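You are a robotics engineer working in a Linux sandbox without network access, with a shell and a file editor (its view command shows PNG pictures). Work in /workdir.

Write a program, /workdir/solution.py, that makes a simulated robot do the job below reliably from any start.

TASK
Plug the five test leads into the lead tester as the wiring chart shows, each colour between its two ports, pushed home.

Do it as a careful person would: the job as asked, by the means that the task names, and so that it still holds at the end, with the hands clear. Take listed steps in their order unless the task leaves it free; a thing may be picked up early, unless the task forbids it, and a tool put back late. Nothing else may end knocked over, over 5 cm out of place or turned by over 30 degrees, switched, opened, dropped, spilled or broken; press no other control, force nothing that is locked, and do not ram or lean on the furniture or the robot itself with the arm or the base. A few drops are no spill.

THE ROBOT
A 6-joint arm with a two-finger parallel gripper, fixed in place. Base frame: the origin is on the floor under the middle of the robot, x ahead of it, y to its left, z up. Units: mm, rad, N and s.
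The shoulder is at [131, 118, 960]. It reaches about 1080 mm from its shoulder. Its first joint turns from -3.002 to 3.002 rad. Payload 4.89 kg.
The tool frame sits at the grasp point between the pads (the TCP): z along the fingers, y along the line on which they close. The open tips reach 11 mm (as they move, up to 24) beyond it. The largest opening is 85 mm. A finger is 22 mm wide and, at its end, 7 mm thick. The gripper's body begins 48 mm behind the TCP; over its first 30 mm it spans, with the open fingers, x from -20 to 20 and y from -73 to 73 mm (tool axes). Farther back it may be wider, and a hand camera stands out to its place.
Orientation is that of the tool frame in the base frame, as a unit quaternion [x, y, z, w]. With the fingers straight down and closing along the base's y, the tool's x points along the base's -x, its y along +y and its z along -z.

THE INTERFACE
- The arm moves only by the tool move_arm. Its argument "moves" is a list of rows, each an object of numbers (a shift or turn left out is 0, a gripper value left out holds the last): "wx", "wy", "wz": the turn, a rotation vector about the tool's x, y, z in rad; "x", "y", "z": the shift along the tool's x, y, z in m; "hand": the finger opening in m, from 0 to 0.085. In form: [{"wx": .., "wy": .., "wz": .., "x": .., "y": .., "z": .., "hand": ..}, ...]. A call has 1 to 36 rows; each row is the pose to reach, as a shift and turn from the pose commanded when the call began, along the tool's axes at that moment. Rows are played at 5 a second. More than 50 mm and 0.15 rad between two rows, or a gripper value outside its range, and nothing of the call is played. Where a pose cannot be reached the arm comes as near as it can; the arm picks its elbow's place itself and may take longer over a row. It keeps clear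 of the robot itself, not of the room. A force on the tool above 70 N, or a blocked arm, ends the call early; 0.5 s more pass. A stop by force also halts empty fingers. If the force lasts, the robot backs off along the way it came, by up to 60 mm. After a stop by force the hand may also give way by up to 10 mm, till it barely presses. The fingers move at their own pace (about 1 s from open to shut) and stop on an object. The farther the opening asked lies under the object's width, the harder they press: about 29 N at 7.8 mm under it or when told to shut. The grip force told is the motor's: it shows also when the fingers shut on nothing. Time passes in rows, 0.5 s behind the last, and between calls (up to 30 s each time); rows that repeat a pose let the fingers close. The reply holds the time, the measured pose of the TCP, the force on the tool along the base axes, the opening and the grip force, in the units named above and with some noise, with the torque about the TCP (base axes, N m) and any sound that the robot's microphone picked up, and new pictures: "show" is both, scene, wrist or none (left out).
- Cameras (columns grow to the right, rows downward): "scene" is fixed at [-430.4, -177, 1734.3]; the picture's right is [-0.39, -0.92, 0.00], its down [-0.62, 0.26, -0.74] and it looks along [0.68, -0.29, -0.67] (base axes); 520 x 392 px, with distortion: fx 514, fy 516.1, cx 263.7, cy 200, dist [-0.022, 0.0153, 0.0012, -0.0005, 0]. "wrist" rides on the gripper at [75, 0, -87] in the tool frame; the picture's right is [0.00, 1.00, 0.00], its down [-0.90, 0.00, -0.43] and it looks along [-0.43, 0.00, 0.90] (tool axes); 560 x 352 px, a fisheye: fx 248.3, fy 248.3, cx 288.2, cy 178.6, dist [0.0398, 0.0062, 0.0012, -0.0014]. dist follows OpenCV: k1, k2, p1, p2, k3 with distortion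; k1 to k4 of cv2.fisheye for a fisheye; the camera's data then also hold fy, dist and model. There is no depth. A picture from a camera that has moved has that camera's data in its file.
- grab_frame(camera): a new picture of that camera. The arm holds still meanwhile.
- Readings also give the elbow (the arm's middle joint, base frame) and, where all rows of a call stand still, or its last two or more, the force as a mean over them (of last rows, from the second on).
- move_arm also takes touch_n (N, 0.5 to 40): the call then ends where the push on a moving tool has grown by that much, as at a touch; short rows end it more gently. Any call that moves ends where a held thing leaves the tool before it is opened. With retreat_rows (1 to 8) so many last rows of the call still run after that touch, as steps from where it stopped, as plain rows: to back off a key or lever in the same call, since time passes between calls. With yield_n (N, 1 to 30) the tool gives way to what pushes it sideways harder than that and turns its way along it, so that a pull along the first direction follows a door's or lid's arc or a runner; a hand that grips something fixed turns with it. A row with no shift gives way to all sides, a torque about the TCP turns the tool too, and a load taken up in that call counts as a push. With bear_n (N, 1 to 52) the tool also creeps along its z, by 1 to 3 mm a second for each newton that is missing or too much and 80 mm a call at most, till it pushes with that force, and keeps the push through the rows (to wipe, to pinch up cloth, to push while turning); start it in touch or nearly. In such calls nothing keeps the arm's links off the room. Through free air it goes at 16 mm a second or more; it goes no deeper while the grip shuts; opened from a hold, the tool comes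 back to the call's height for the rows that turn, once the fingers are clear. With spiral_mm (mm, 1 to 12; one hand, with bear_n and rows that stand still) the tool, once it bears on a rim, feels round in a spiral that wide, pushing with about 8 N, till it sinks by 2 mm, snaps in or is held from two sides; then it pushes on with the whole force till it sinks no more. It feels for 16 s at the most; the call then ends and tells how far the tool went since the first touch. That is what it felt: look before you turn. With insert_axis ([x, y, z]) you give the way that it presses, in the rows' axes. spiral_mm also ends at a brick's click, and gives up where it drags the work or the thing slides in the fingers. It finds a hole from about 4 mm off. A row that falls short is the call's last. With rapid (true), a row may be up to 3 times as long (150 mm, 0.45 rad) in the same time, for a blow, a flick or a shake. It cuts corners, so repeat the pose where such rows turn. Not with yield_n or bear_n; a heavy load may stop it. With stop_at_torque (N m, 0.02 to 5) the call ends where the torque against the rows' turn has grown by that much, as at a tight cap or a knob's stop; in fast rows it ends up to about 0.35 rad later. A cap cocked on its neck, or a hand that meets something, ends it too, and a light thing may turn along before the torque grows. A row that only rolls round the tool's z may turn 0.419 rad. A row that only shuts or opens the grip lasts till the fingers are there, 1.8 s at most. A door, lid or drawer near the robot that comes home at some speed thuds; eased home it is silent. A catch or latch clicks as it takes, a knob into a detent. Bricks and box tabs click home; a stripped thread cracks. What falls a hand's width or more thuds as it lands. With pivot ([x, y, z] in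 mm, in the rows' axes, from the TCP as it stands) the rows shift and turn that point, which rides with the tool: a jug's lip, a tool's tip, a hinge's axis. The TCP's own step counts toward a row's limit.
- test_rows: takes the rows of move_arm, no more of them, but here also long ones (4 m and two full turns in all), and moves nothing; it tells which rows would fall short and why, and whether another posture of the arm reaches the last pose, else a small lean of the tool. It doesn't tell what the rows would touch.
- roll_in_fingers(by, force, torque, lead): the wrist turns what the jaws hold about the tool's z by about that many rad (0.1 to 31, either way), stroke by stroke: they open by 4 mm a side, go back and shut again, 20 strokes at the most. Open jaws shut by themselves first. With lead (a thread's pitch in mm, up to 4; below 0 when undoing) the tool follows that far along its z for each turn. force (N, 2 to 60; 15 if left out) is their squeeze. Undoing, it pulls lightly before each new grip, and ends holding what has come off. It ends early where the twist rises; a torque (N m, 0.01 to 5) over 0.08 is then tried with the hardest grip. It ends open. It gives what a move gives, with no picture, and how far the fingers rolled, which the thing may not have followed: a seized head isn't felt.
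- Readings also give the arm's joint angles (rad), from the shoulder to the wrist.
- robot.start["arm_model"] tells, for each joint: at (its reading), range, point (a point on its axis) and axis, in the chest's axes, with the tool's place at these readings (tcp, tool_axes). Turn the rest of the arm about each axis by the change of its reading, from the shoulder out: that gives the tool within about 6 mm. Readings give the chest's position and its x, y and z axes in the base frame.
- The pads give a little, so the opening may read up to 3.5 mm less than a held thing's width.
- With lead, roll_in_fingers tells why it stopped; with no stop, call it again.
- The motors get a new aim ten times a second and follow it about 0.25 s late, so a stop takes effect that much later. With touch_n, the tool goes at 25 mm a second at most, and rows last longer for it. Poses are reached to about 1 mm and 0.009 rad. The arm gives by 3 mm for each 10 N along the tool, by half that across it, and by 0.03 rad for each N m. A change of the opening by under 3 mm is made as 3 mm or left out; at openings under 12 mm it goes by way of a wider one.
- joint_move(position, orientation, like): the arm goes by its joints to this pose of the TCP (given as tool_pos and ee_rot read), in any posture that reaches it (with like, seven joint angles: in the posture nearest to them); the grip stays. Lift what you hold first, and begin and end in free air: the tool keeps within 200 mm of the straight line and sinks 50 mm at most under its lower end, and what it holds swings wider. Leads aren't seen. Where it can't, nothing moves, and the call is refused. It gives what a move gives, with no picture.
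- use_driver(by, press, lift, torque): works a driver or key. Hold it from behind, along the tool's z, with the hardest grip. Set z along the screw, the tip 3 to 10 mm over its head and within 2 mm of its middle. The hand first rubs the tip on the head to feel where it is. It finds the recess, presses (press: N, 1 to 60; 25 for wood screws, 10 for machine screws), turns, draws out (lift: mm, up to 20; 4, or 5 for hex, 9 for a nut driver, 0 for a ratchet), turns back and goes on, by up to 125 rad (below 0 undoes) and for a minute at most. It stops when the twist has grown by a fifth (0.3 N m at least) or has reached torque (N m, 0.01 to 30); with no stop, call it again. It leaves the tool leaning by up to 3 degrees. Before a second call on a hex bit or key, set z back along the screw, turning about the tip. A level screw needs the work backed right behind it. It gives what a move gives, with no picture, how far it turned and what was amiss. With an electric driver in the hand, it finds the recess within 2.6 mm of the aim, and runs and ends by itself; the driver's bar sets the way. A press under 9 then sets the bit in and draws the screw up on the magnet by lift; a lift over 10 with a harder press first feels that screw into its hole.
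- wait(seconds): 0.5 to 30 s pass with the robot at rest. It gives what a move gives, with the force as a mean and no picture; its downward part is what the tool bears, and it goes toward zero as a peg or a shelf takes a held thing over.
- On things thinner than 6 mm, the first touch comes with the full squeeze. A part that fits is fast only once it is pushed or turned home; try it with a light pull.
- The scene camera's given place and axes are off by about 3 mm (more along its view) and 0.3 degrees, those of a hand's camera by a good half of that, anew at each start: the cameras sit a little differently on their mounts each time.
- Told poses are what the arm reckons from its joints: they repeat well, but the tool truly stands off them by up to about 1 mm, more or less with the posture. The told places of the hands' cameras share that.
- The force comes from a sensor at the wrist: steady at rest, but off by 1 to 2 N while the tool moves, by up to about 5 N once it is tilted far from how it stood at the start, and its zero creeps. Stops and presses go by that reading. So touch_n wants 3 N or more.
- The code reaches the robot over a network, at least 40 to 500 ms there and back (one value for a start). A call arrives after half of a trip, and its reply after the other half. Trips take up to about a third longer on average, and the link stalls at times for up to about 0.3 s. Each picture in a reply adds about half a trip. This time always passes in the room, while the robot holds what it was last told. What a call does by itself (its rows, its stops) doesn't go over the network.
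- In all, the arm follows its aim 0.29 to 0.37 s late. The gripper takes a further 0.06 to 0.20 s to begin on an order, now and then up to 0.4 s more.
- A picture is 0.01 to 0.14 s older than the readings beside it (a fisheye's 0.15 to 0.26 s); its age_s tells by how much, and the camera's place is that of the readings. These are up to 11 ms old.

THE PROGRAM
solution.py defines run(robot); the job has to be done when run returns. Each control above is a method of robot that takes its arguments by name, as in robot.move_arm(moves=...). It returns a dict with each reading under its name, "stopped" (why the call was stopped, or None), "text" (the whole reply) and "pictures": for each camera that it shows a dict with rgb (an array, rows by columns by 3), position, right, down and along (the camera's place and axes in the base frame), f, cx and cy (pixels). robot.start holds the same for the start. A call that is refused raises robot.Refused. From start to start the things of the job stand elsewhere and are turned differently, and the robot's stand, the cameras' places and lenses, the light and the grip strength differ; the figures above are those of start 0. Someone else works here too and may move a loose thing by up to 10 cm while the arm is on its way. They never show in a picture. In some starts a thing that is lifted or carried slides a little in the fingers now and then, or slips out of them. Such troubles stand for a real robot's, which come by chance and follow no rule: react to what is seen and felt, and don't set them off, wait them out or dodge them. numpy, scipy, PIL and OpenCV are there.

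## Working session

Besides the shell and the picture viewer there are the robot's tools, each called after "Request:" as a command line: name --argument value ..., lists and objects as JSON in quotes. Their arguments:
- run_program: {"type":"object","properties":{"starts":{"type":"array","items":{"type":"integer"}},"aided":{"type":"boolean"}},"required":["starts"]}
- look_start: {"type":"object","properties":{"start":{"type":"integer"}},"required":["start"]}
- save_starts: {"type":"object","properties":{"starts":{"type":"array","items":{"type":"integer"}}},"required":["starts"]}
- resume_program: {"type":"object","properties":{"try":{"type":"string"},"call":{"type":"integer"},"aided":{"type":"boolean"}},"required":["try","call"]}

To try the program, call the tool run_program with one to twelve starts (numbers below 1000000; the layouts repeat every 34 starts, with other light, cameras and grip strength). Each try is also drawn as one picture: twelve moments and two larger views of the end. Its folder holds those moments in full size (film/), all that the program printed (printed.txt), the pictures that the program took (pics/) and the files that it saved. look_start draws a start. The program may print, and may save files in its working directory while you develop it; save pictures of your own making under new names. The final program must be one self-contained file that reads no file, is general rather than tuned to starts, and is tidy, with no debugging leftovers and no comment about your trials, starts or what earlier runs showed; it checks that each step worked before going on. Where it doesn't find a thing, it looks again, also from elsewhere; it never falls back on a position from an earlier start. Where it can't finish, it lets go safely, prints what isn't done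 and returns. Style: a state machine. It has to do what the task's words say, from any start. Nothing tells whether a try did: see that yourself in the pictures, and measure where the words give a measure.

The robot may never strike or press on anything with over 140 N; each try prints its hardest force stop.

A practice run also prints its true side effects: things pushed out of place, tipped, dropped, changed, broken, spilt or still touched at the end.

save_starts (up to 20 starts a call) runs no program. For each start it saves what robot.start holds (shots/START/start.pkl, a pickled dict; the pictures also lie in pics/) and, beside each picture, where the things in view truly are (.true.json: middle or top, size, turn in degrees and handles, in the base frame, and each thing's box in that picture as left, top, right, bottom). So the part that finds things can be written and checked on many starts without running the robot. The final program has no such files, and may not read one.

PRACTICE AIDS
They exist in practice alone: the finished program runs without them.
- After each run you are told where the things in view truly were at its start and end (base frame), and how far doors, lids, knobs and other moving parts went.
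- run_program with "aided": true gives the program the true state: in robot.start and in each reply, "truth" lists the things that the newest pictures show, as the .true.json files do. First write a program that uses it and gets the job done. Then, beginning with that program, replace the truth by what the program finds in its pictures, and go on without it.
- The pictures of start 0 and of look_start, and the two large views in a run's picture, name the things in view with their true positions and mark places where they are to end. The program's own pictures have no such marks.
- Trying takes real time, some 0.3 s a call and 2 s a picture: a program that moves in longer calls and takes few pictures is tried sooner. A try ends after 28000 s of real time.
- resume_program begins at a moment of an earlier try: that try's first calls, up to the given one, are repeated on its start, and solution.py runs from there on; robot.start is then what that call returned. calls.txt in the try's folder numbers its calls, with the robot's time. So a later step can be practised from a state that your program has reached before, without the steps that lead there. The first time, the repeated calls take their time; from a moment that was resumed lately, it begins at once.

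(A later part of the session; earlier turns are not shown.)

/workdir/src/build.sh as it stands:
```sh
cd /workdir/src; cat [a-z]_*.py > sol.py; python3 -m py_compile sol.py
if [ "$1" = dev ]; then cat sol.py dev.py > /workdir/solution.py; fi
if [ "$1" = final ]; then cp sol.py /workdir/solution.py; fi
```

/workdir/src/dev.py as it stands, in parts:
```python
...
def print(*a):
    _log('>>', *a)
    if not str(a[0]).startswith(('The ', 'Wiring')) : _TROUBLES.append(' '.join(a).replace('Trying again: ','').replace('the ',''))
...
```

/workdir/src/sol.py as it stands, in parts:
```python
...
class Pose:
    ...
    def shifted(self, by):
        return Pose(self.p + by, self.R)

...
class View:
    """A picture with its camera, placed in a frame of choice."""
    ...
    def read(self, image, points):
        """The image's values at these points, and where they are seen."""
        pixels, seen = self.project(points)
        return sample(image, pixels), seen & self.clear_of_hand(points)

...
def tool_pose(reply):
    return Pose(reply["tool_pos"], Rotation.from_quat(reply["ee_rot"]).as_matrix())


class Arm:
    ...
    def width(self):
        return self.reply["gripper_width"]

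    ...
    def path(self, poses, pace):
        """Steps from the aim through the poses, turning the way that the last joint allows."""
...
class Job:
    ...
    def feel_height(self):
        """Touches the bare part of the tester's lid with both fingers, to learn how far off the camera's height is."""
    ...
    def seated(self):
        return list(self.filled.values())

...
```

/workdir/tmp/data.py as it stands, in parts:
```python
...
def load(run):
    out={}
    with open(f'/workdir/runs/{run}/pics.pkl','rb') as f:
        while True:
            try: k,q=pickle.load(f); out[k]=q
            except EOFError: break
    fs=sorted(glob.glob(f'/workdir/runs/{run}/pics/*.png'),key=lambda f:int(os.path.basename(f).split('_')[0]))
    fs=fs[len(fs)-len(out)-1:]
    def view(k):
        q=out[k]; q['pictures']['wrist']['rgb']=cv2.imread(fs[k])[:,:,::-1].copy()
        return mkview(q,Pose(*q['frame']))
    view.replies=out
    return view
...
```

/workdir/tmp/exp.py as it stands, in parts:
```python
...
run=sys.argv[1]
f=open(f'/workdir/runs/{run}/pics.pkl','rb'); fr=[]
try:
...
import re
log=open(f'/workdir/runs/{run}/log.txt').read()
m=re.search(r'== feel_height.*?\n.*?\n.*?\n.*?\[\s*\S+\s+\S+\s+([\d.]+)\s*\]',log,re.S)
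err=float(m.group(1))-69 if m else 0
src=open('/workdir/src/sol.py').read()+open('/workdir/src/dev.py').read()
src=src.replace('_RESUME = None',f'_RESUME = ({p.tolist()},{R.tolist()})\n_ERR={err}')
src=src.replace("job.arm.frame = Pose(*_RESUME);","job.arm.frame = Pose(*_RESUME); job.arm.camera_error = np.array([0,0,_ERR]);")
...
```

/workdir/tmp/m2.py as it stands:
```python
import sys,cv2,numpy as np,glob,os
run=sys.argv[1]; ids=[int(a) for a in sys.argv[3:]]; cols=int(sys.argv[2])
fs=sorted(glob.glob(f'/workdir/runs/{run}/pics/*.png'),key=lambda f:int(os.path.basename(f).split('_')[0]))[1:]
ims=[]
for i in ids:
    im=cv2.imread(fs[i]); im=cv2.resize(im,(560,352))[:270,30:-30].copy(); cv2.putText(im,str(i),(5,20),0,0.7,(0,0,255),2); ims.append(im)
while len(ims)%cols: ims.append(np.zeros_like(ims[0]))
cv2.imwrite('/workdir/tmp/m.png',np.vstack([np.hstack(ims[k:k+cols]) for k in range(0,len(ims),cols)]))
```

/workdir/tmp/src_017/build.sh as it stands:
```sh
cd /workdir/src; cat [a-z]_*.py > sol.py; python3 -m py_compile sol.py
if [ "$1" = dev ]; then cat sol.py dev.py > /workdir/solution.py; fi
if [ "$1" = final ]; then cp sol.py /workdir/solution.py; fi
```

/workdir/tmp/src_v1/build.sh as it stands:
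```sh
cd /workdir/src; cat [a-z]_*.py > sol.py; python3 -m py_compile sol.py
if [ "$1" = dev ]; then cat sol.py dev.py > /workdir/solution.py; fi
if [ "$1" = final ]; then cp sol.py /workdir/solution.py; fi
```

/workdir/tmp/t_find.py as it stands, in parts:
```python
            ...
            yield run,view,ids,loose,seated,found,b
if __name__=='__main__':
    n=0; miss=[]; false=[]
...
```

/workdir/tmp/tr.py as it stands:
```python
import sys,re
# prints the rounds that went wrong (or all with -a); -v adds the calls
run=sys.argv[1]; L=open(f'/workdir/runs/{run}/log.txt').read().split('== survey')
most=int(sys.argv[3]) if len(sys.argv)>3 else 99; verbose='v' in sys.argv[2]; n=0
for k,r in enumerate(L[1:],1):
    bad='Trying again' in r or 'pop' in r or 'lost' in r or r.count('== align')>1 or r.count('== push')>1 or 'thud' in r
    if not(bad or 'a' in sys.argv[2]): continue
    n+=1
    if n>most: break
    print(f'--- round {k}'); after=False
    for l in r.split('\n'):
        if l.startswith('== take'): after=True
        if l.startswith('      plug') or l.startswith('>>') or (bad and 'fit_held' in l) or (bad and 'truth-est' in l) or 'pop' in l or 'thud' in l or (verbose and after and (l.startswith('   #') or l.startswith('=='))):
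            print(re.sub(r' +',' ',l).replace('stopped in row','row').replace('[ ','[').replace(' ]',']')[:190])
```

```bash
cd /workdir/tmp; python3 tr.py 027_start1020 v 3 | cut -c1-170; python3 m2.py 027_start1020 3 11 12 19 26 34 36
```

```text
--- round 1
 plug green >4 q0.81 [26.7 -69.7 -34.3] h2 p0.2 r-2 | cost 0.0 behind 7.5 open 27 entry None tool [38.9 -68.9 -12.7] h2 p-12.4 r-1 PIC 10
== take (call 15)
 #16 t45.9 [50.2 -68. 40.8] F [-0.8 0.6 0.1] w 27.7 0.1 
 #17 t49.4 [38.9 -69.3 -12.4] F [-0.6 1. 0.2] w 27.7 0.0 
 #18 t50.9 [39.1 -69.3 -11.9] F [-0.6 0.3 1.3] w 15.1 32.0 
 #19 t53.7 [44.2 -69.1 22.3] F [-1. 0.7 -0.6] w 15.1 31.9 
== carry (call 19)
 #20 t56.5 [82.2 -75.2 52.4] F [-0.8 0.8 0.2] w 15.1 31.9 
== align (call 20)
 #21 t58.0 [51.2 -64.8 35.6] F [-0.9 0.9 0.1] w 15.1 32.0 PIC 11 
 fit_held q0.29 moved [-1.95 3.11 -0.1 -0.08 0.19 -0.28]
== align (call 21)
 #22 t59.3 [52.9 -62. 26.] F [-0.7 0.6 -0.] w 15.1 31.4 
 #23 t63.5 [31.5 -61.2 26.3] F [0.5 0.5 0.] w 15.1 31.1 row 18: TOUCH; the commanded pose now l
 #24 t65.0 [51.6 -65.5 35.4] F [-0.4 0.8 -0.] w 15.1 31.3 PIC 12 
 fit_held q0.54 moved [0.03 2.92 1.61 0.11 0.43 -0.44]
== push (call 24)
 #25 t67.1 [34.4 -79.2 21.] F [-0.5 0.8 0.1] w 15.1 31.7 
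 #26 t70.9 [22. -79.8 21.7] F [1. 0.9 -0.5] w 15.1 32.1 heard: snap row 16: TOUCH; the commanded pose now l
== release (call 26)
 #27 t72.2 [21.3 -78.4 21.7] F [0.2 0.9 0.1] w 24.8 0.0 
 #28 t75.6 [32. -78.9 86.2] F [-0.7 0.7 -0.4] w 24.8 0.0 
>> The green plug is in port 4.
--- round 3
 plug black >C q0.80 [27.1 165.5 -33.8] h4 p0.1 r-1 | cost 0.0 behind 7.5 open 27 entry None tool [39.2 166.7 -12.8] h4 p-12.5 r-1 PIC 25
== take (call 50)
 #51 t138.6 [51.3 168.4 40.7] F [-0.9 1. -0.2] w 26.6 0.0 
 #52 t142.1 [38.8 166.1 -12.4] F [-0.5 1. -0.4] w 26.6 0.0 
 #53 t143.8 [38.9 166.9 -12.4] F [-0.9 -0.2 1.1] w 15.1 32.4 
 #54 t146.5 [44.1 167.3 21.8] F [-0.7 1. -0.4] w 15.1 31.4 
== carry (call 54)
 #55 t150.9 [81.8 119.9 50.8] F [-1.2 1. -0.6] w 15.1 31.5 
== align (call 55)
 #56 t152.4 [50.6 131. 34.1] F [-1.2 1.1 -0.4] w 15.1 31.9 PIC 26 
 fit_held q0.25 moved [-0.28 0.63 0.03 0.15 -0.98 0.15]
== align (call 56)
 #57 t153.7 [52. 133.6 25.7] F [-0.4 1.3 -0.3] w 14.8 31.3 
 #58 t158.2 [30.4 134. 25.4] F [0.2 1.5 -0.8] w 14.8 31.9 row 19: TOUCH; the commanded pose now l
 #59 t159.7 [50.7 130.6 34.1] F [-1. 1.3 -0.4] w 14.8 31.6 PIC 27 
 fit_held q0.25 moved [0. 0.77 -0.23 0.09 -0.99 0.08]
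== park (call 59)
 #60 t163.4 [97.3 149.7 10.8] F [-1.5 1.1 -0.7] w 14.8 31.8 
 #61 t165.4 [96.9 149.7 -11.1] F [-0.9 1.1 -0.] w 14.8 31.6 
 #62 t166.9 [97. 149.7 -11.1] F [-1. 1.1 -0.3] w 26.6 0.0 
 #63 t171.6 [108.6 152.2 87.] F [-0.9 0.9 -0.8] w 26.6 0.0 
>> Trying again: the black plug was laid down to be taken afresh
--- round 4
 plug black >C q0.80 [80.3 145.8 -34.2] h15 p-1.2 r0 | cost 0.0 behind 7.5 open 27 entry None tool [92.7 149. -12.9] h15 p-13.8 r0 PIC 33
== take (call 69)
 #70 t203.8 [104.8 151.8 40.] F [-1.3 1. -0.3] w 27.7 0.0 
 #71 t207.3 [92.7 148.8 -12.9] F [-0.9 1.1 -0.1] w 27.7 0.0 
 #72 t209.0 [92.8 148.8 -12.8] F [-0.7 1. -0.] w 14.8 32.0 
 #73 t211.8 [97.9 150.9 21.4] F [-0.9 1.1 -0.9] w 14.8 31.7 
== carry (call 73)
 #74 t215.2 [82.7 120.1 51.7] F [-0.4 1.1 -0.6] w 14.8 31.4 
== align (call 74)
 #75 t216.7 [50.6 131.1 34.4] F [-1. 1.2 -0.3] w 14.8 31.6 PIC 34 
 fit_held q0.30 moved [-2. 0.62 -0.04 0.07 -2.68 0.04]
== align (call 75)
 #76 t218.1 [52.7 134. 26.1] F [-1.1 1. 0.4] w 14.8 31.8 
 #77 t222.1 [31.8 134.4 25.5] F [0.4 0.7 -0.7] w 14.8 31.4 row 17: TOUCH; the commanded pose now l
 #78 t223.6 [52.2 131. 34.6] F [-0.7 1.1 -0.6] w 14.8 31.9 PIC 35 
 fit_held q0.31 moved [-0.04 0.98 0.69 0.04 -3.34 0.02]
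== push (call 78)
 #79 t225.5 [36.8 118.9 20.5] F [-1. 1.4 -0.4] w 14.8 31.6 
 #80 t227.9 [33.1 119.4 19.7] F [-0.4 1. -0.7] w 14.8 32.2 row 9: TOUCH; the commanded pose now li
 #81 t229.6 [47.5 119.5 20.1] F [-1.5 0.5 -0.4] w 14.8 31.9 
== align (call 81)
 #82 t231.2 [55.4 132.8 24.2] F [-0.6 1. -0.4] w 14.8 32.2 
 #83 t235.3 [33.1 132.7 24.2] F [0.5 1. -0.9] w 14.8 31.7 row 18: TOUCH; the commanded pose now l
 #84 t236.8 [53.4 130.3 31.1] F [-0.6 1.1 -0.7] w 14.8 31.8 PIC 36 
 fit_held q0.33 moved [0. -0.06 0.59 0.11 -0.07 -0.05]
== push (call 84)
 #85 t238.8 [36.5 119. 20.9] F [-0.5 1.3 -0.5] w 14.8 31.6 
 #86 t241.2 [33.1 119. 19.7] F [0.1 1.3 -1.] w 14.8 31.5 row 9: TOUCH; the commanded pose now li
 #87 t242.7 [46.8 119.6 19.9] F [-1.2 1.5 -0.4] w 14.8 31.2 
== align (call 87)
 #88 t244.2 [55.4 132.8 23.1] F [-1.1 0.9 -0.6] w 14.8 31.5 
 #89 t248.4 [33.6 133.3 23.6] F [-0.4 1.2 -0.5] w 14.8 31.6 row 18: TOUCH; the commanded pose now l
 #90 t249.9 [53. 129.8 30.9] F [-0.8 1.3 -0.1] w 14.8 31.7 PIC 37 
 fit_held q0.36 moved [-0.18 2.34 1.35 -0.09 -7.9 -0.25]
== push (call 90)
 #91 t251.8 [41. 117. 17.] F [-1.1 1.3 0.] w 14.8 31.9 
 #92 t254.8 [32.5 116.7 16.] F [-0.1 1.4 -0.8] w 14.8 31.8 row 12: TOUCH; the commanded pose now l
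 #93 t256.7 [31.5 116.7 16.4] F [24.3 2.8 1.8] w 14.8 31.7 
 #94 t258.0 [32.2 116.7 14.1] F [25.9 3.2 2.7] w 14.8 32.4 
 #95 t259.5 [27.3 116.6 18.1] F [18.8 1.6 -0.4] w 14.8 32.5 
 #96 t260.7 [27.7 116.9 17.2] F [25.1 3.7 -0.2] w 14.8 32.1 
 #97 t262.0 [27.5 116.9 17.] F [26.2 3.1 5.] w 14.8 31.4 
 #98 t263.3 [27.2 117. 17.] F [25.4 0.2 3.4] w 14.8 31.7 
 #99 t264.6 [27.1 116.8 16.9] F [23.6 4.9 3.9] w 14.8 31.6 
 #100 t266.9 [50.8 117. 16.3] F [-1.2 1.6 -0.3] w 14.8 31.6 
== align (call 100)
 #101 t268.5 [58.5 131.5 20.6] F [-1.2 1.7 -0.2] w 14.8 31.7 
 #102 t272.9 [35.1 131.4 20.1] F [0.2 1.2 -0.4] w 14.8 31.8 row 19: TOUCH; the commanded pose now l
 #103 t274.4 [54.9 127.7 24.1] F [-1. 1.5 -0.4] w 14.8 31.5 PIC 38 
 fit_held q0.54 moved [-0.07 -0.18 -2.29 -0.01 2.17 -0.05]
== push (call 103)
 #104 t276.4 [38.4 116.4 16.9] F [-1.1 1.5 -0.1] w 14.8 31.9 
 #105 t278.8 [34. 116.8 17.1] F [0.2 1.3 -0.7] w 14.8 31.3 row 10: TOUCH; the commanded pose now l
 #106 t280.8 [48.7 117.3 19.3] F [-1.1 1.4 -0.1] w 14.8 31.3 
== lost_or_caught (call 106)
== park (call 106)
 #107 t286.4 [109.5 179.3 11.4] F [-1.1 1.7 -0.3] w 14.8 31.9 
 #108 t288.4 [109.6 179.2 -10.1] F [-1.1 1.8 -0.] w 14.8 32.7 
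 #109 t289.9 [109.6 179.2 -10.1] F [-1. 1.4 0.1] w 26.6 0.1 
 #110 t294.7 [127.7 182.7 87.3] F [-1.3 1.3 -0.5] w 26.6 0.1 
>> Trying again: the black plug was laid down to be taken afresh
```

View /workdir/tmp/m.png

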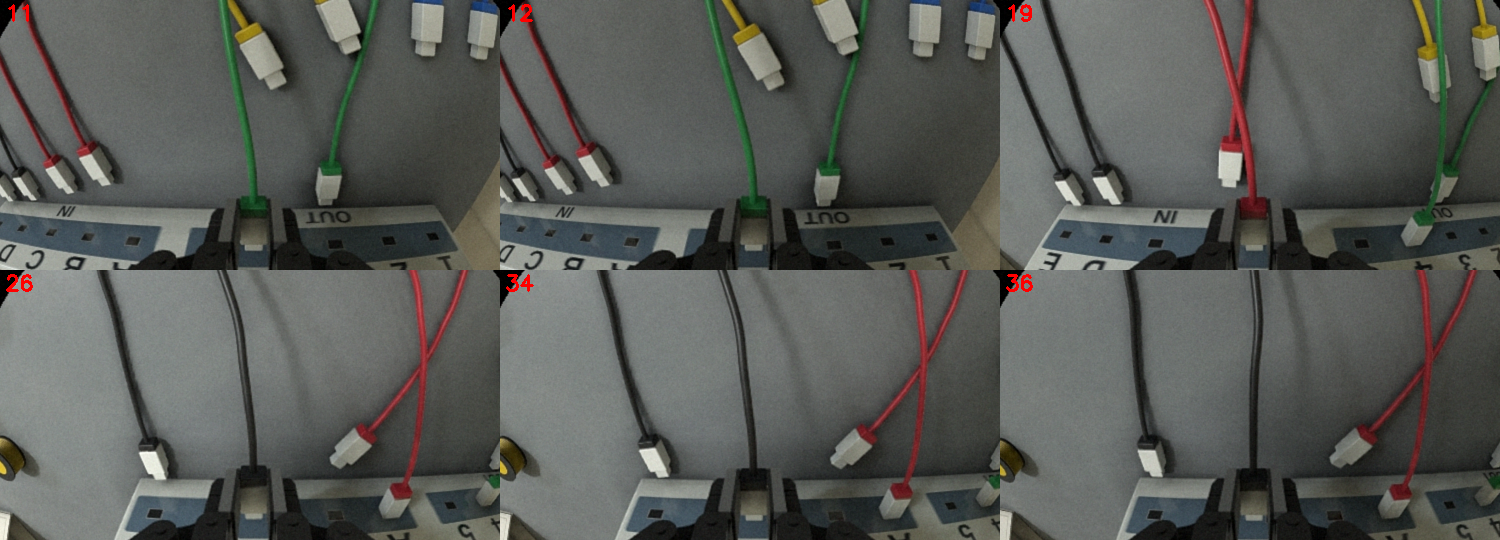

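```bash
cd /workdir/src; cat b_edges.py; sed -n 1,117p c_tester.py
```

```text
# ---------------------------------------------------------------- fitting a known shape to pictures

@dataclass
class Fit:
    pose: Pose
    quality: float
    support: float


def match_edges(view, pose, outline, reach):
    """Looks for each edge point of the outline within `reach` pixels of where the pose puts it.

    For an eye's place and an upward direction, an outline gives points, their edges' directions
    and the channel in which each edge's left side is the brighter. Returns how each point's offset
    changes with the pose, the offsets found, and how clear they are.
    """
    points, along, channels = outline(pose.local(view.camera.p), pose.R[2])
    pixels, seen = view.project(pose.apply(points + np.vstack([np.zeros(3), np.eye(3)])[:, None]))
    seen = seen[0] & view.clear_of_hand(pose.apply(points))
    points, along, channels, pixels = points[seen], along[seen], channels[seen], pixels[:, seen]
    if not len(points):
        return np.zeros((0, 6)), np.zeros(0), np.zeros(0)
    slopes = pixels[1:] - pixels[0]
    direction = np.einsum("ni,inj->nj", along, slopes)
    length = np.linalg.norm(direction, axis=1, keepdims=True) + 1e-9
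    left = direction[:, ::-1] * [1, -1] / length
    by_shift = np.einsum("nj,inj->ni", left, slopes)

    offsets = np.arange(-np.ceil(reach) - 1.5, np.ceil(reach) + 1.6, 0.5)
    probes = pixels[0][:, None] + offsets[:, None] * left[:, None]
    profile = np.empty(probes.shape[:2])
    for name in set(channels):
        profile[channels == name] = sample(view.channels[name], probes[channels == name])
    rise, offsets = profile[:, 4:] - profile[:, :-4], offsets[2:-2]
    peaks = (rise[:, 1:-1] >= rise[:, :-2]) & (rise[:, 1:-1] >= rise[:, 2:])
    merit = peaks * np.clip(rise[:, 1:-1], 0, 0.4) * np.exp(-0.7 * (offsets[1:-1] / reach) ** 2)
    best = merit.argmax(1) + 1
    before, peak, after = (rise[np.arange(len(best)), best + k] for k in (-1, 0, 1))
    found = offsets[best] + 0.25 * np.clip((after - before) / (2 * peak - before - after + 1e-6), -1, 1)
    clearness = (merit.max(1) > 0) * np.clip((peak - 0.02) / 0.13, 0, 1)
    return np.hstack([by_shift, np.cross(points, by_shift)]), found, clearness


def fit_shape(views, outline, start, spread, reaches, expected=None):
    """The pose near `start` whose outline best meets the pictures' edges.

    `spread` tells how far it may plausibly lie from `expected`, along and about its own axes.
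    """
    pose, expected = start, expected or start
    stiffness = 1 / np.square(spread)
    for reach in reaches:
        slopes, found, clearness = (np.concatenate(part) for part in
                                    zip(*(match_edges(view, pose, outline, reach) for view in views)))
        step = np.zeros(6)
        pull = stiffness * pose.step_to(expected)
        for tolerance in (0.7 * reach, 0.4 * reach, 0.25 * reach):
            weighted = slopes.T * (clearness / (0.15 * reach ** 2 + 0.15)
                                   / (1 + ((found - slopes @ step) / tolerance) ** 2) ** 2)
            step = np.linalg.solve(weighted @ slopes + np.diag(stiffness), weighted @ found + pull)
        pose = pose.stepped(step)
    agreement = clearness * np.exp(-((found - slopes @ step) / 0.8) ** 2)
    return Fit(pose, agreement.sum() / (len(agreement) + 3), agreement.sum())


# ---------------------------------------------------------------- the tester and its chart

def lid_pattern(step):
    """The dark marks on the tester's lid: a row of port names and a display."""
    x, y = np.moveaxis(grid(np.arange(-90, -1, step), np.arange(-230, 231, step)), -1, 0)
    names = (np.abs(y[..., None] - PORT_Y).min(-1) < 10) & (abs(x + 17) < 13)
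    display = (abs(y - 160) < 56) & (abs(x + 72) < 16)
    return cv2.GaussianBlur(np.float32(0.7 * names + display), (0, 0), 4 / step)


def correlate(image, pattern, floor):
    """Normalised correlation, by the pattern's first corner; the floor damps flat places."""
    pattern = pattern - pattern.mean()
    match = cv2.matchTemplate(image, pattern / np.linalg.norm(pattern), cv2.TM_CCORR)
    mean, square = (cv2.blur(a, pattern.shape[::-1], anchor=(0, 0))[:len(match), :match.shape[1]]
                    for a in (image, image * image))
    return match / np.sqrt(pattern.size * (np.maximum(square - mean * mean, 0) + floor))


def tester_guesses(view, middle, radius, lid_heights, headings):
    """Places where the view shows something like the tester's lid, as (score, pose), best first."""
    step = 5.0
    pattern = lid_pattern(step)
    name_rows = 12
    span = np.arange(-radius, radius + 1, step)
    light = np.log(view.picture["rgb"].astype(np.float32).mean(2) + 10)
    guesses = []
    for height in lid_heights:
        top, seen = view.read(light, grid(span + middle[0], span + middle[1], [height])[:, :, 0])
        top = cv2.GaussianBlur(top, (0, 0), 0.8)
        marks = np.float32(np.clip(cv2.morphologyEx(top, cv2.MORPH_BLACKHAT, disc(11)), 0, 0.6) * seen)
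        for heading in headings:
            spin = cv2.getRotationMatrix2D((radius / step, radius / step), -np.degrees(heading), 1)
            turned = cv2.warpAffine(marks, spin, marks.shape)
            whole = correlate(turned, pattern, 0.003)
            names = correlate(turned, pattern[name_rows:], 0.003)[name_rows:]
            _, score, _, (column, row) = cv2.minMaxLoc(np.minimum(whole, names) + whole + names)
            place = turn(z=heading) @ [span[row] + 90, span[column] + 230, height - LID]
            guesses.append((score / 3, Pose(place + [middle[0], middle[1], 0], turn(z=heading))))
    return sorted(guesses, key=lambda guess: -guess[0])


def face_edges():
    """Edge points of the two dark strips on the tester's face and of the ports in them."""
    boxes = [(side * 119.8, 107.5, 17.0, 22, 5) for side in (-1, 1)]
    boxes += [(y, 5.45, 3.95, 2, 2) for y in PORT_Y]
    points, along = [], []
    for middle, half_y, half_z, count_y, count_z in boxes:
        for side in (-1, 1):
            for part in (np.arange(count_y) + 0.5) / count_y * 2 - 1:
                points.append((0, middle + part * half_y * 0.9, side * half_z))
                along.append((0, side, 0))
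            for part in (np.arange(count_z) + 0.5) / count_z * 2 - 1:
                points.append((0, middle + side * half_y, part * half_z * 0.7))
                along.append((0, 0, -side))
    return np.array(points, float), np.array(along, float), np.full(len(points), "grey")


FACE_EDGES = face_edges()


def fit_tester(views, start, spread, reaches):
    return fit_shape(views, lambda eye, up: FACE_EDGES, start,
                     (spread, spread, spread, 0.002, 0.002, 0.002 * spread), reaches)


def fit_face(view, spread=1.5):
    """Where one view shows the tester, near the place where it is taken to be."""
    return fit_tester([view], Pose(), spread, (4, 3, 2, 1.5, 1.5))


def trued(view):
    """The view with its camera's place corrected by the tester's face, if it shows enough of that."""
    face = fit_face(view)
    if face.support <= 20:
        return view
    return View(view.picture, view.frame @ face.pose, view.frame @ view.tool, view.opening)


def read_chart(view):
    """The chart's wiring as {colour: (digit port, letter port)}, or None.

    Just under the chart's row of sockets, ten lines run down side by side, spaced like the ports.
    """
    slope_up = np.array([-0.6, 0, 0.8])
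    up, across = np.moveaxis(grid(np.arange(-130, 131, 1.5), np.arange(-320, 321, 1.0)), -1, 0)
    votes = Counter()
    for slant in np.arange(-0.12, 0.121, 0.02):
        points = [-215, 0, 93] + (up + slant * across)[..., None] * slope_up + across[..., None] * [0, 1, 0]
        rgb, seen = view.read(view.balanced, points)
        rgb = cv2.blur(rgb, (1, 3))
        ink = np.log(cv2.morphologyEx(rgb, cv2.MORPH_CLOSE, np.ones((1, 21))) / rgb) * seen[..., None]
        for row in ink:
            lines, _ = find_peaks(row.sum(1), prominence=0.25, distance=12)
            for first in range(len(lines) - 9):
                ten = lines[first:first + 10]
                gaps = np.diff(ten) / np.diff(PORT_Y)
                if np.ptp(gaps) < 0.3 * gaps.mean():
                    votes[wiring_of(row[ten])] += 1
    votes.pop(None, None)
    ranked = votes.most_common(2) + [(None, 0)] * 2
    if ranked[0][1] < 4 + 3 * ranked[1][1]:
        return None
    return dict(zip(COLOURS, ranked[0][0]))


def wiring_of(inks):
    """Port pairs by colour from the light that ten lines take up, if each half has every colour."""
    known = np.array([(0.12, 0.22, 0.66), (0.56, 0.34, 0.10), (0.12, 0.45, 0.43),
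                      (0.48, 0.17, 0.35), (0.33, 0.33, 0.33)])
    share = inks / inks.sum(1, keepdims=True)
    nearest = np.linalg.norm(share[:, None] - known, axis=2).argmin(1).tolist()
    if len(set(nearest[:5])) < 5 or len(set(nearest[5:])) < 5:
        return None
    return tuple((nearest.index(k), nearest.index(k, 5)) for k in range(5))
```

```bash
cd /workdir/tmp; ls *.py | head -80; cat > held_set.py <<'EOF'
# collects all align pictures with the logged fits
import sys,re,pickle,glob,os,cv2,numpy as np
sys.path.insert(0,'/workdir/src')
from sol import *
def load(run):
    D={}
    f=open(f'/workdir/runs/{run}/pics.pkl','rb')
    try:
        while True:
            k,q=pickle.load(f); D[k]=q
    except EOFError: pass
    fs=sorted(glob.glob(f'/workdir/runs/{run}/pics/*.png'),key=lambda f:int(os.path.basename(f).split('_')[0]))
    return D,fs
def view_of(run,k,D,fs,err=0):
    q=D[k]; pic=dict(q['pictures']['wrist']); pic['rgb']=cv2.imread(fs[k+1])[:,:,::-1].copy()
    F=Pose(*q['frame'])
    return View(pic,F.shifted([0,0,-err]),tool_pose(q),q['gripper_width'])
def cam_err(run):
    log=open(f'/workdir/runs/{run}/log.txt').read()
    m=re.search(r'== feel_height.*?\n.*?\n.*?\n.*?\[\s*\S+\s+\S+\s+([\d.]+)\s*\]',log,re.S)
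    return float(m.group(1))-69 if m else 0
if __name__=='__main__':
    ims=[]
    for run,ks in (('027_start1020',(11,12,19,26,34,35,36,37,38,45)),('027_start1023',(11,18,25,32,39))):
        D,fs=load(run)
        for k in ks:
            v=view_of(run,k,D,fs)
            im=v.picture['rgb'][180:270,258:318,::-1]
            im=cv2.resize(np.clip(im*1.6,0,255).astype(np.uint8),None,fx=5,fy=5,interpolation=cv2.INTER_CUBIC); cv2.putText(im,str(k),(5,20),0,0.7,(0,0,255),2); ims.append(im)
    cv2.imwrite('m.png',np.vstack([np.hstack(ims[k:k+5]) for k in range(0,15,5)]))
EOF
cd ../src; sh build.sh; cd ../tmp; python3 held_set.py; for r in $(ls ../runs | grep -E '^0(27|17|15)'); do echo -n "$r "; grep fit_held ../runs/$r/log.txt | sed 's/.*q\(0\.[0-9]*\).*/\1/' | tr '\n' ' '; echo; done
```

```text
b1.py
cam.py
crops.py
data.py
exp.py
exp1.py
exp2.py
exp3.py
exp4.py
lib0.py
m2.py
mont.py
rough.py
short.py
solution_dev_backup.py
t_cord.py
t_dims.py
t_drag.py
t_find.py
t_find2.py
t_find3.py
t_hand.py
t_mask.py
t_out.py
t_plan.py
t_plan2.py
t_plug.py
t_reach.py
t_res.py
t_rough.py
t_sign.py
t_tester.py
tr.py
zoom.py
015_start10 0.51 0.61 0.48 0.51 0.53 0.61 0.59 0.55 0.47 0.58 
015_start11 0.55 0.51 0.58 0.53 0.65 0.57 0.51 0.50 0.48 0.54 
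015_start12 0.60 0.51 0.50 0.55 0.49 0.57 0.48 0.53 0.51 0.51 
015_start13 0.55 0.52 0.53 0.60 0.56 0.47 0.49 0.59 0.53 0.58 0.45 0.59 
015_start14 0.59 0.55 0.59 0.56 0.59 0.58 0.51 0.51 0.54 0.60 
015_start2 0.61 0.50 0.51 0.51 0.53 0.51 0.57 0.57 0.55 0.54 
015_start37 0.57 0.61 0.53 0.58 0.49 0.48 0.45 0.62 0.61 0.57 
015_start4 0.57 0.56 0.50 0.55 0.57 0.55 0.47 0.54 0.44 0.55 
015_start5 0.60 0.59 0.59 0.52 0.59 0.64 0.53 0.59 0.54 0.54 
015_start6 0.53 0.60 0.56 0.54 0.53 0.60 0.54 0.55 0.58 0.49 
015_start7 0.59 0.63 0.59 0.53 0.56 0.53 0.60 0.48 0.47 0.44 
015_start9 0.49 0.62 0.57 0.50 0.56 0.56 0.61 0.61 0.59 0.59 
017_start15 0.59 0.59 0.58 0.57 0.50 0.55 0.51 0.54 0.49 0.58 
017_start16 0.45 0.40 0.61 0.51 0.59 0.57 0.52 0.54 0.56 0.46 
017_start18 0.48 0.55 0.52 0.61 0.58 0.60 0.56 0.44 0.45 0.35 0.37 0.42 0.44 0.47 0.38 0.41 0.49 
017_start19 0.61 0.59 0.58 0.59 0.58 0.59 0.53 0.56 0.31 0.60 0.62 0.58 0.50 
017_start20 0.57 0.60 0.52 0.59 0.61 0.50 0.54 0.60 0.54 0.59 
017_start22 0.58 0.62 0.50 0.62 0.60 0.61 0.50 0.54 0.58 0.53 
017_start23 0.54 0.60 0.63 0.52 0.57 0.54 0.51 0.55 0.51 0.59 
017_start24 0.56 0.52 0.57 0.58 0.58 0.58 0.56 0.52 0.50 0.59 
017_start25 0.61 0.55 0.50 0.26 0.54 0.56 0.56 0.55 0.57 0.59 0.42 0.53 
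017_start27 0.61 0.60 0.55 0.51 0.60 0.60 0.60 0.55 0.46 0.63 
017_start28 0.61 0.54 0.56 0.55 0.62 0.59 0.60 0.53 0.57 0.54 0.52 0.58 
017_start47 0.55 0.56 0.56 0.60 0.62 0.54 0.56 0.64 0.56 0.54 
027_start1020 0.29 0.54 0.53 0.25 0.25 0.30 0.31 0.33 0.36 0.54 0.54 0.21 0.52 0.52 0.49 0.27 0.28 0.53 0.28 0.29 0.41 0.44 0.38 0.34 0.36 
027_start1021 0.53 0.50 0.56 0.55 0.55 0.53 0.54 0.56 0.52 0.48 
027_start1023 0.54 0.49 0.57 0.51 0.41 0.55 0.49 0.50 0.51 0.51 
027_start1028 0.60 0.58 0.60 0.58 0.52 0.55 0.52 0.56 0.54 0.55 0.51 0.61 
027_start1037 0.54 0.59 0.63 0.58 0.62 0.59 0.54 0.49 0.59 
027_start1041 0.61 0.55 0.55 0.58 0.60 0.56 0.59 0.61 0.49 0.57 0.59 
027_start1046 0.56 0.63 0.58 0.61 0.56 0.50 0.56 0.59 0.52 0.57 0.55 
027_start1049 0.54 0.66 0.59 0.63 0.58 0.46 0.63 0.57 0.57 0.32 0.40 
027_start1050 0.54 0.48 0.54 0.50 0.54 0.46 0.50 0.56 0.52 0.52 
027_start1051 0.61 0.59 0.55 0.58 0.57 0.54 0.53 0.50 0.49 
027_start1052 0.59 0.59 0.65 0.67 0.54 0.65 0.57 0.54 0.52 0.57 
027_start1053 0.53 0.58 0.53 0.36 0.45 0.55 0.61 0.57 0.54 0.54 0.57 
```

View /workdir/tmp/m.png

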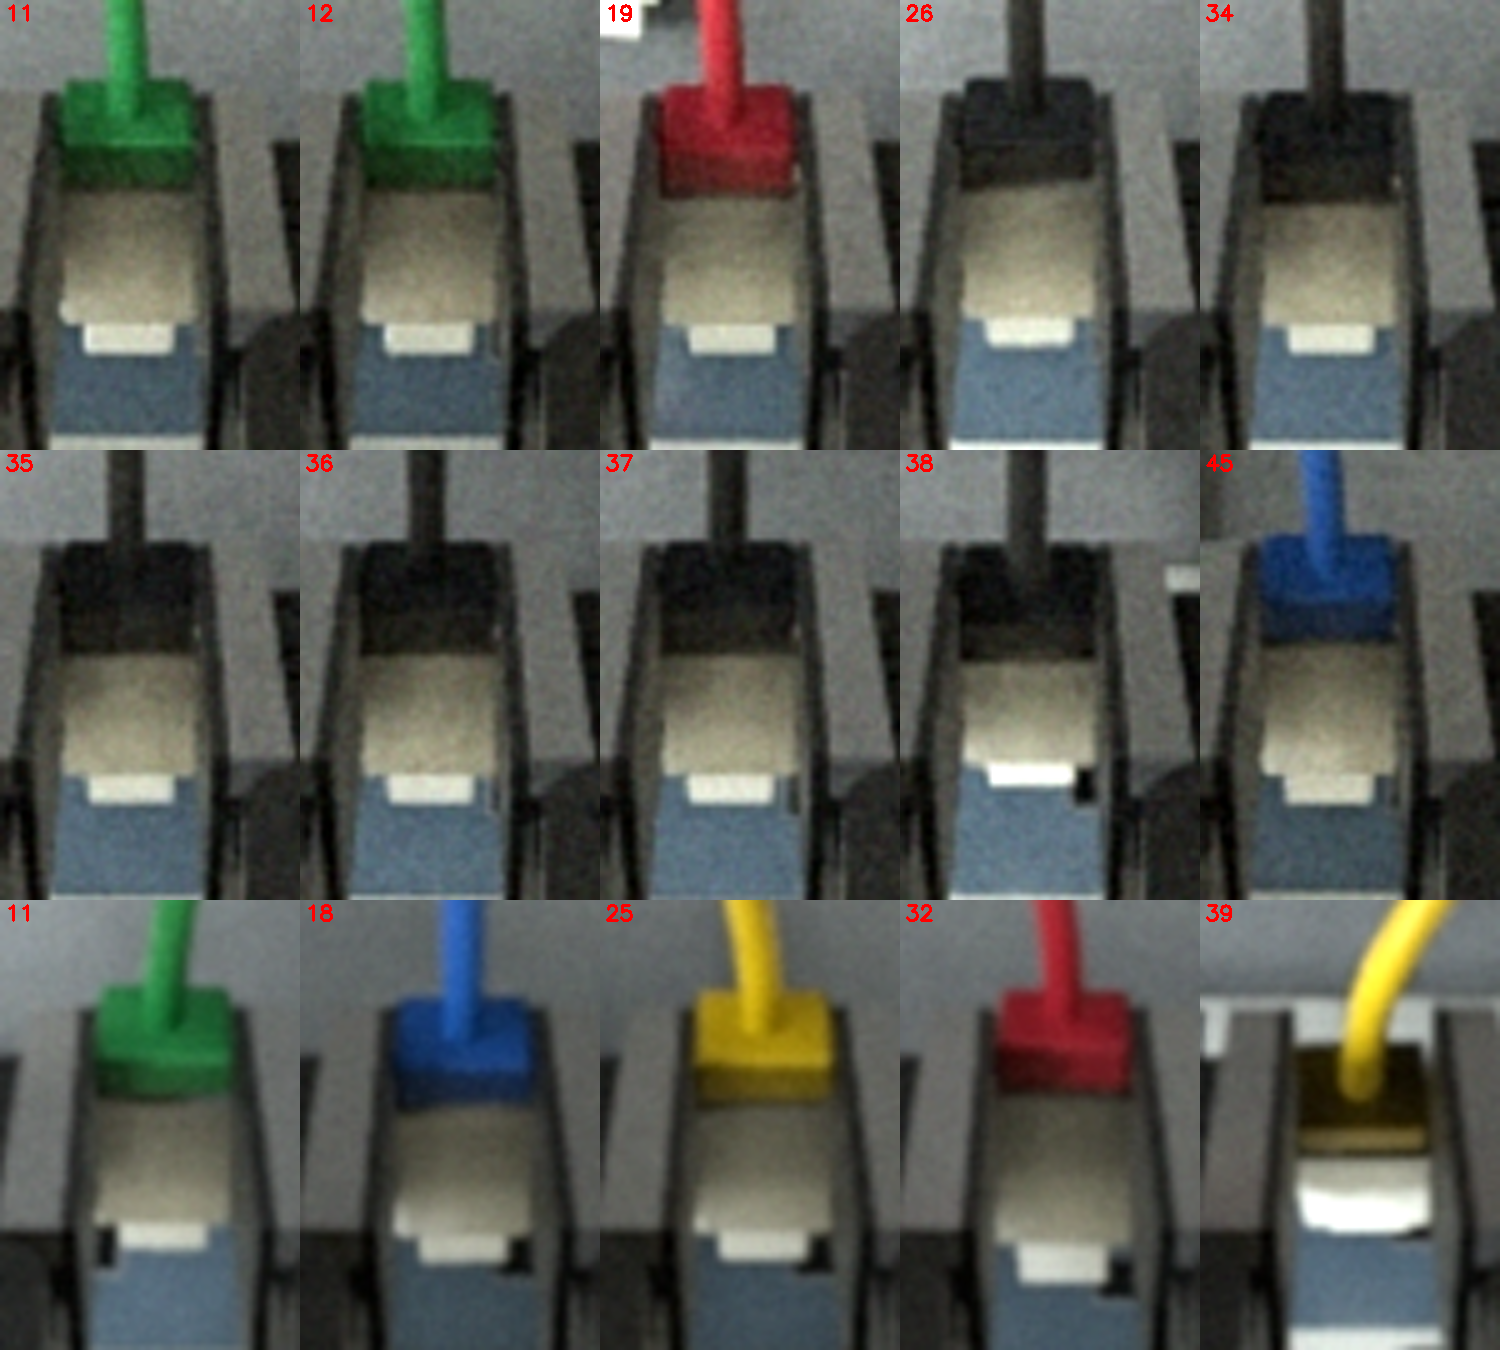

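```bash
cd /workdir/tmp; for r in 1051 1037; do echo "== $r"; grep -E "loose|^      plug|thud|>>" ../runs/027_start$r/log.txt | head -60 | awk '/plug.*>/||/>>/||/blue|yellow/' | head -24 | cut -c1-130; done; python3 m2.py 027_start1051 3 5 6 7 19 20 21; ls ../runs/027_start1051 | head
```

```text
== 1051
>> Wiring: yellow 1-B, blue 2-D, red 3-A, green 4-E, black 5-C
      loose blue q0.81 [ 164.5 -199.8  -33.7] h6 p1.3 r-3 
      loose blue q0.81 [ 159.8 -154.   -33.9] h6 p-0.6 r-2 <<2
      loose yellow q0.78 [ 58.7 -68.1 -33.3] h14 p1.9 r-0 
      loose yellow q0.76 [  70.  -112.2  -33.2] h13 p-1.3 r-1 
      plug blue >2 q0.72 [ 159.8 -153.4  -34.5] h6 p0.5 r-1 | cost 0.0 behind 7.5 open 27 entry None tool [ 171.8 -151.8  -12.8] h
>> The blue plug is in port 2.
      loose yellow q0.78 [  69.8 -112.   -33.1] h13 p-2.7 r-0 <<1
      loose blue q0.77 [ 147.6 -244.5  -33.6] h65 p0.9 r-5 
      loose yellow q0.72 [ 59.1 -68.  -33.1] h14 p0.1 r-2 
      plug yellow >1 q0.77 [  69.6 -112.2  -34.5] h13 p0.4 r1 | cost 0.0 behind 7.5 open 27 entry None tool [  81.5 -109.6  -12.9]
>> The yellow plug is in port 1.
      loose yellow q0.74 [ 19.2 -67.8 -33.4] h7 p-0.1 r0 
      loose blue q0.38 [242.  408.1   1.7] h-175 p14.0 r2 
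      plug red >3 q0.79 [127.6  43.6 -34.7] h3 p0.8 r-1 | cost 0.0 behind 7.5 open 27 entry None tool [139.6  44.4 -12.9] h3 p-11.
>> The red plug is in port 3.
      loose yellow q0.75 [ 19.1 -67.9 -33.5] h6 p0.8 r-0 <<B
      loose blue q0.41 [216.9 439.  -23.4] h147 p2.0 r-18 
      plug yellow >B q0.74 [ 18.4 -68.4 -34.3] h6 p1.3 r-0 | cost 0.1 behind 7.5 open 27 entry None tool [ 33.2 -66.7 -12.5] h6 p-
>> The yellow plug is in port B.
      loose blue q0.49 [215.7 458.1 -31. ] h-146 p22.5 r57 
      plug green >4 q0.77 [ 29.1  -0.2 -34.4] h-46 p0.2 r1 | cost 1.9 behind 10.5 open 27 entry None tool [ 44.4 -10.4 -12.3] h-37
>> The green plug is in port 4.
      loose blue q0.45 [242.3 427.2   0.1] h-153 p-7.6 r5 
== 1037
>> Wiring: yellow 1-B, blue 2-D, red 3-A, green 4-E, black 5-C
      loose blue q0.84 [ 107.3 -202.6  -34.3] h26 p1.8 r0 <<2
      loose blue q0.83 [ 125.1 -243.7  -34.7] h28 p-0.3 r-2 
      loose yellow q0.80 [ 48.8 -63.1 -33.7] h-22 p-0.8 r0 
      loose yellow q0.78 [  28.6 -104.5  -34.1] h-25 p-0.5 r2 
      plug blue >2 q0.73 [ 107.2 -202.8  -34. ] h26 p2.4 r-2 | cost 0.0 behind 7.5 open 27 entry None tool [ 117.1 -197.5  -12.9] 
>> The blue plug is in port 2.
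      loose blue q0.83 [ 125.5 -244.1  -34.7] h23 p-0.4 r-2 
      loose yellow q0.78 [ 48.6 -63.1 -34.4] h-22 p-1.2 r-5 
      loose yellow q0.73 [  28.6 -104.5  -34.6] h-24 p-0.8 r2 
      plug red >A q0.80 [ 78.2  79.7 -33.8] h40 p-0.8 r-0 | cost 0.0 behind 7.5 open 27 entry None tool [ 87.9  87.7 -12.9] h40 p-
>> The red plug is in port A.
      loose blue q0.81 [ 125.2 -244.4  -34.8] h22 p-0.4 r-2 
      loose yellow q0.76 [ 49.1 -62.9 -33.6] h-22 p-0.3 r5 
      loose yellow q0.74 [  28.3 -104.6  -34.5] h-24 p-0.6 r-5 <<1
      plug yellow >1 q0.78 [  28.2 -104.8  -34. ] h-24 p-0.6 r3 | cost 1.0 behind 7.5 open 20 entry None tool [  39.4 -110.5  -12.
>> The yellow plug is in port 1.
      loose blue q0.80 [ 111.3 -281.6  -34.7] h24 p0.2 r-2 
      loose yellow q0.77 [ 49.1 -62.8 -34.2] h-26 p0.1 r-1 <<B
      plug yellow >B q0.78 [ 49.2 -63.3 -33.1] h-26 p-0.7 r1 | cost 0.0 behind 7.5 open 27 entry None tool [ 60.2 -68.7 -12.8] h-2
>> The yellow plug is in port B.
      loose blue q0.44 [217.3 457.6 -29.6] h-150 p24.1 r57 
      plug green >4 q0.82 [ 64.8 -13.5 -33.6] h14 p-0.4 r-0 | cost 0.0 behind 7.5 open 27 entry None tool [ 76.7 -10.5 -12.9] h14 
>> The green plug is in port 4.
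calls.txt
film
film.png
log.txt
pics
pics.pkl
printed.txt
scenes.pkl
solution.py
```

View /workdir/tmp/m.png

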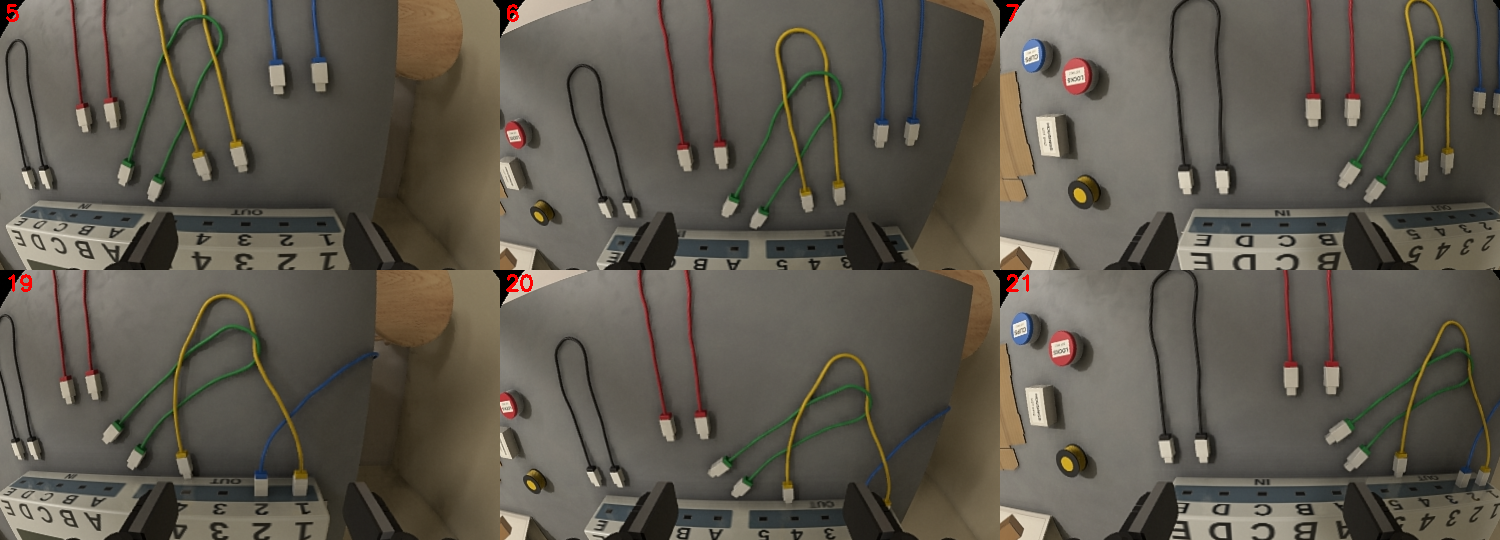

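```bash
cd /workdir/tmp; cat > parks.py <<'EOF'
import re,glob,numpy as np,sys
PY=dict(zip("12345ABCDE",[-208,-164,-120,-76,-32,32,76,120,164,208]))
rows=[]
for f in sorted(glob.glob('/workdir/runs/*/log.txt')):
    run=f.split('/')[-2]
    if int(run[:3])<int(sys.argv[1]) or int(run[:3])>int(sys.argv[2]): continue
    R=open(f).read().split('== survey'); seated={}; last={}
    for k,r in enumerate(R):
        m=re.search(r'^      plug (\w+) >(\w) q(\S+) \[\s*(\S+)\s+(\S+)\s+(\S+)\s*\] h(\S+) p(\S+) r(\S+).*behind (\S+)',r,re.M)
        if not m: continue
        c=m.group(1); x,y,z,h,p,ro,b=map(float,m.groups()[3:])
        if c in last and c in seated:
            o=last.pop(c); my=PY[seated[c]]
            cx,cy=x+18*np.cos(np.radians(h)),y+18*np.sin(np.radians(h))
            rows.append((np.hypot(cx-27,cy-my),run,k,c,my,o,(x,y,h,ro)))
        if 'laid down' in r: last[c]=(x,y,h,ro,b)
        s=re.search(r'plug is in port (\w)',r)
        if s: seated[c]=s.group(1); last.pop(c,None)
for d,run,k,c,my,o,n in sorted(rows):
    if '1049' in run and k>16: continue
    print(f'{d:4.0f} {run[:3]}_{run[9:]:5} r{k:<2} {c[:3]} mate{my:5} from',' '.join(f'{v:4.0f}' for v in o),'to',' '.join(f'{v:4.0f}' for v in n))
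EOF
python3 parks.py 9 27
```

```text
   5 015_13    r12 yel mate   76 from   51 -116   39  -26   68 to   31   93 -121   27
  27 015_13    r13 yel mate   76 from   31   93 -121   27   98 to   18  112  -33  -53
  37 011_3     r12 yel mate -208 from   36 -165   52   70   13 to   58 -192  126   56
  49 011_3     r17 yel mate -208 from   67 -192  125   53   83 to   65 -191  101  -88
  50 011_3     r37 yel mate -208 from  184 -200   54  -59   -4 to   61 -209  -35  -67
  62 015_6     r9  gre mate  -76 from   19    0  -39    1  153 to   74  -66  -31    4
  68 027_1049  r12 gre mate  208 from   16    4  -43    1   68 to   55  163  -22  -69
  76 027_1049  r14 gre mate  208 from   55  163  -22  -69    4 to   88  198  -55  -85
  86 011_3     r22 yel mate -208 from   75 -190   82   30  -12 to   91 -186   28   50
  87 011_8     r10 blu mate -164 from   26 -217   32   -0  133 to   77 -220    6   -1
  88 027_1049  r15 gre mate  208 from   88  198  -55  -85    4 to  108  199  -78  -85
  91 015_13    r14 yel mate   76 from   18  112  -33  -53   53 to   70  158  -38  -41
 104 027_1028  r13 yel mate -208 from   73 -116    5  -13   53 to   74 -129    8   -5
 105 011_3     r25 yel mate -208 from  188 -201   72  -89    4 to  114 -207  -12  -64
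 108 011_3     r38 yel mate -208 from   61 -209  -35  -67    4 to  117 -219    6  -60
 112 015_37    r5  yel mate -208 from   18 -141  -22    5   43 to   82 -108  -39    1
 112 011_3     r27 yel mate -208 from  149 -205    4  -73   -4 to  121 -194   -9  -50
 113 027_1028  r12 yel mate -208 from   61  -96    7  -62   53 to   73 -116    5  -13
 115 011_3     r29 yel mate -208 from  156 -180   22  -67   -4 to  123 -194   -5  -57
 119 015_6     r10 gre mate  -76 from   74  -66  -31    4   43 to   81 -177   19   -1
 121 017_18    r12 red mate -120 from   13   45  -62    0   83 to   18   11  -34    2
 126 027_1028  r11 yel mate -208 from   12   60  -64  -88   83 to   61  -96    7  -62
 127 011_3     r23 yel mate -208 from   91 -186   28   50   53 to  145 -226   59   88
 129 027_1049  r16 gre mate  208 from  108  199  -78  -85    4 to  152  207  -83  -86
 129 017_18    r13 red mate -120 from   18   11  -34    2  178 to   20   19  -34    2
 134 027_1020  r13 gre mate  -76 from   18 -109  -32    2   33 to   83 -195   19  -68
 135 027_1020  r17 gre mate  -76 from   80 -184   24  -62   53 to  115 -183   55  -32
 139 011_3     r30 yel mate -208 from  123 -194   -5  -57   53 to  150 -215   25  -65
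 140 011_3     r26 yel mate -208 from  114 -207  -12  -64   -4 to  149 -205    4  -73
 145 027_1020  r14 gre mate  -76 from   83 -195   19  -68  -12 to  105 -204   48  -52
 150 011_3     r28 yel mate -208 from  121 -194   -9  -50   -4 to  156 -180   22  -67
 152 011_3     r39 yel mate -208 from  117 -219    6  -60   -4 to  162 -204   30  -63
 153 011_1     r12 bla mate  120 from   28  258  -46    2   68 to   99  261  -48    2
 157 027_1020  r18 gre mate  -76 from  115 -183   55  -32    8 to  140 -199   78  -26
 158 011_0     r11 yel mate -208 from   14  -14  -55    2  133 to   15  -36  -51   -0
 161 015_5     r15 gre mate  208 from  162   63   68  -89   13 to  146   83   86    0
 167 027_1049  r10 red mate -120 from   29  183  -61    2  133 to  127   24  -67   10
 168 011_3     r24 yel mate -208 from  145 -226   59   88    4 to  188 -201   72  -89
 169 011_3     r36 yel mate -208 from  201 -206   61  -67   -4 to  184 -200   54  -59
 169 011_3     r31 yel mate -208 from  150 -215   25  -65    4 to  178 -175   48  -61
 170 011_3     r33 yel mate -208 from  191 -190   45  -58    4 to  178 -175   45  -56
 172 015_6     r12 yel mate -208 from   18  -34  -42    1   98 to  133  -62  -68   -3
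 176 011_3     r40 yel mate -208 from  162 -204   30  -63   -4 to  188 -193   47  -60
 179 011_3     r43 yel mate -208 from  226 -180   55  -74   -4 to  191 -197   41  -63
 180 011_3     r32 yel mate -208 from  178 -175   48  -61   -4 to  191 -190   45  -58
 183 011_3     r34 yel mate -208 from  178 -175   45  -56   68 to  201 -206   61  -67
 185 015_13    r11 yel mate   76 from   19  -89   33   88   53 to   51 -116   39  -26
 191 015_5     r14 gre mate  208 from   98  -50   44   54   83 to  162   63   68  -89
 193 011_3     r45 yel mate -208 from  217 -197   60  -65   -4 to  206 -182   60  -64
 201 011_3     r44 yel mate -208 from  191 -197   41  -63  113 to  217 -197   60  -65
 207 011_3     r20 blu mate  164 from   56 -172   38  -54   83 to  205   77   35   -1
 213 011_3     r42 yel mate -208 from  240 -186   63  -75   -4 to  226 -180   55  -74
 224 011_3     r41 yel mate -208 from  188 -193   47  -60   68 to  240 -186   63  -75
 251 017_25    r6  gre mate  -76 from   47   23   -2   -0    8 to   92  179  -59    2
 261 011_0     r12 yel mate -208 from   15  -36  -51   -0  178 to  282 -307  116    1
 261 017_18    r14 red mate -120 from   20   19  -34    2   13 to  193  100  -95  -46
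 289 015_13    r19 yel mate   76 from   85  -83  118   -4   53 to  172 -180   49   40
 297 015_13    r20 yel mate   76 from  172 -180   49   40    4 to  147 -200   37   19
```

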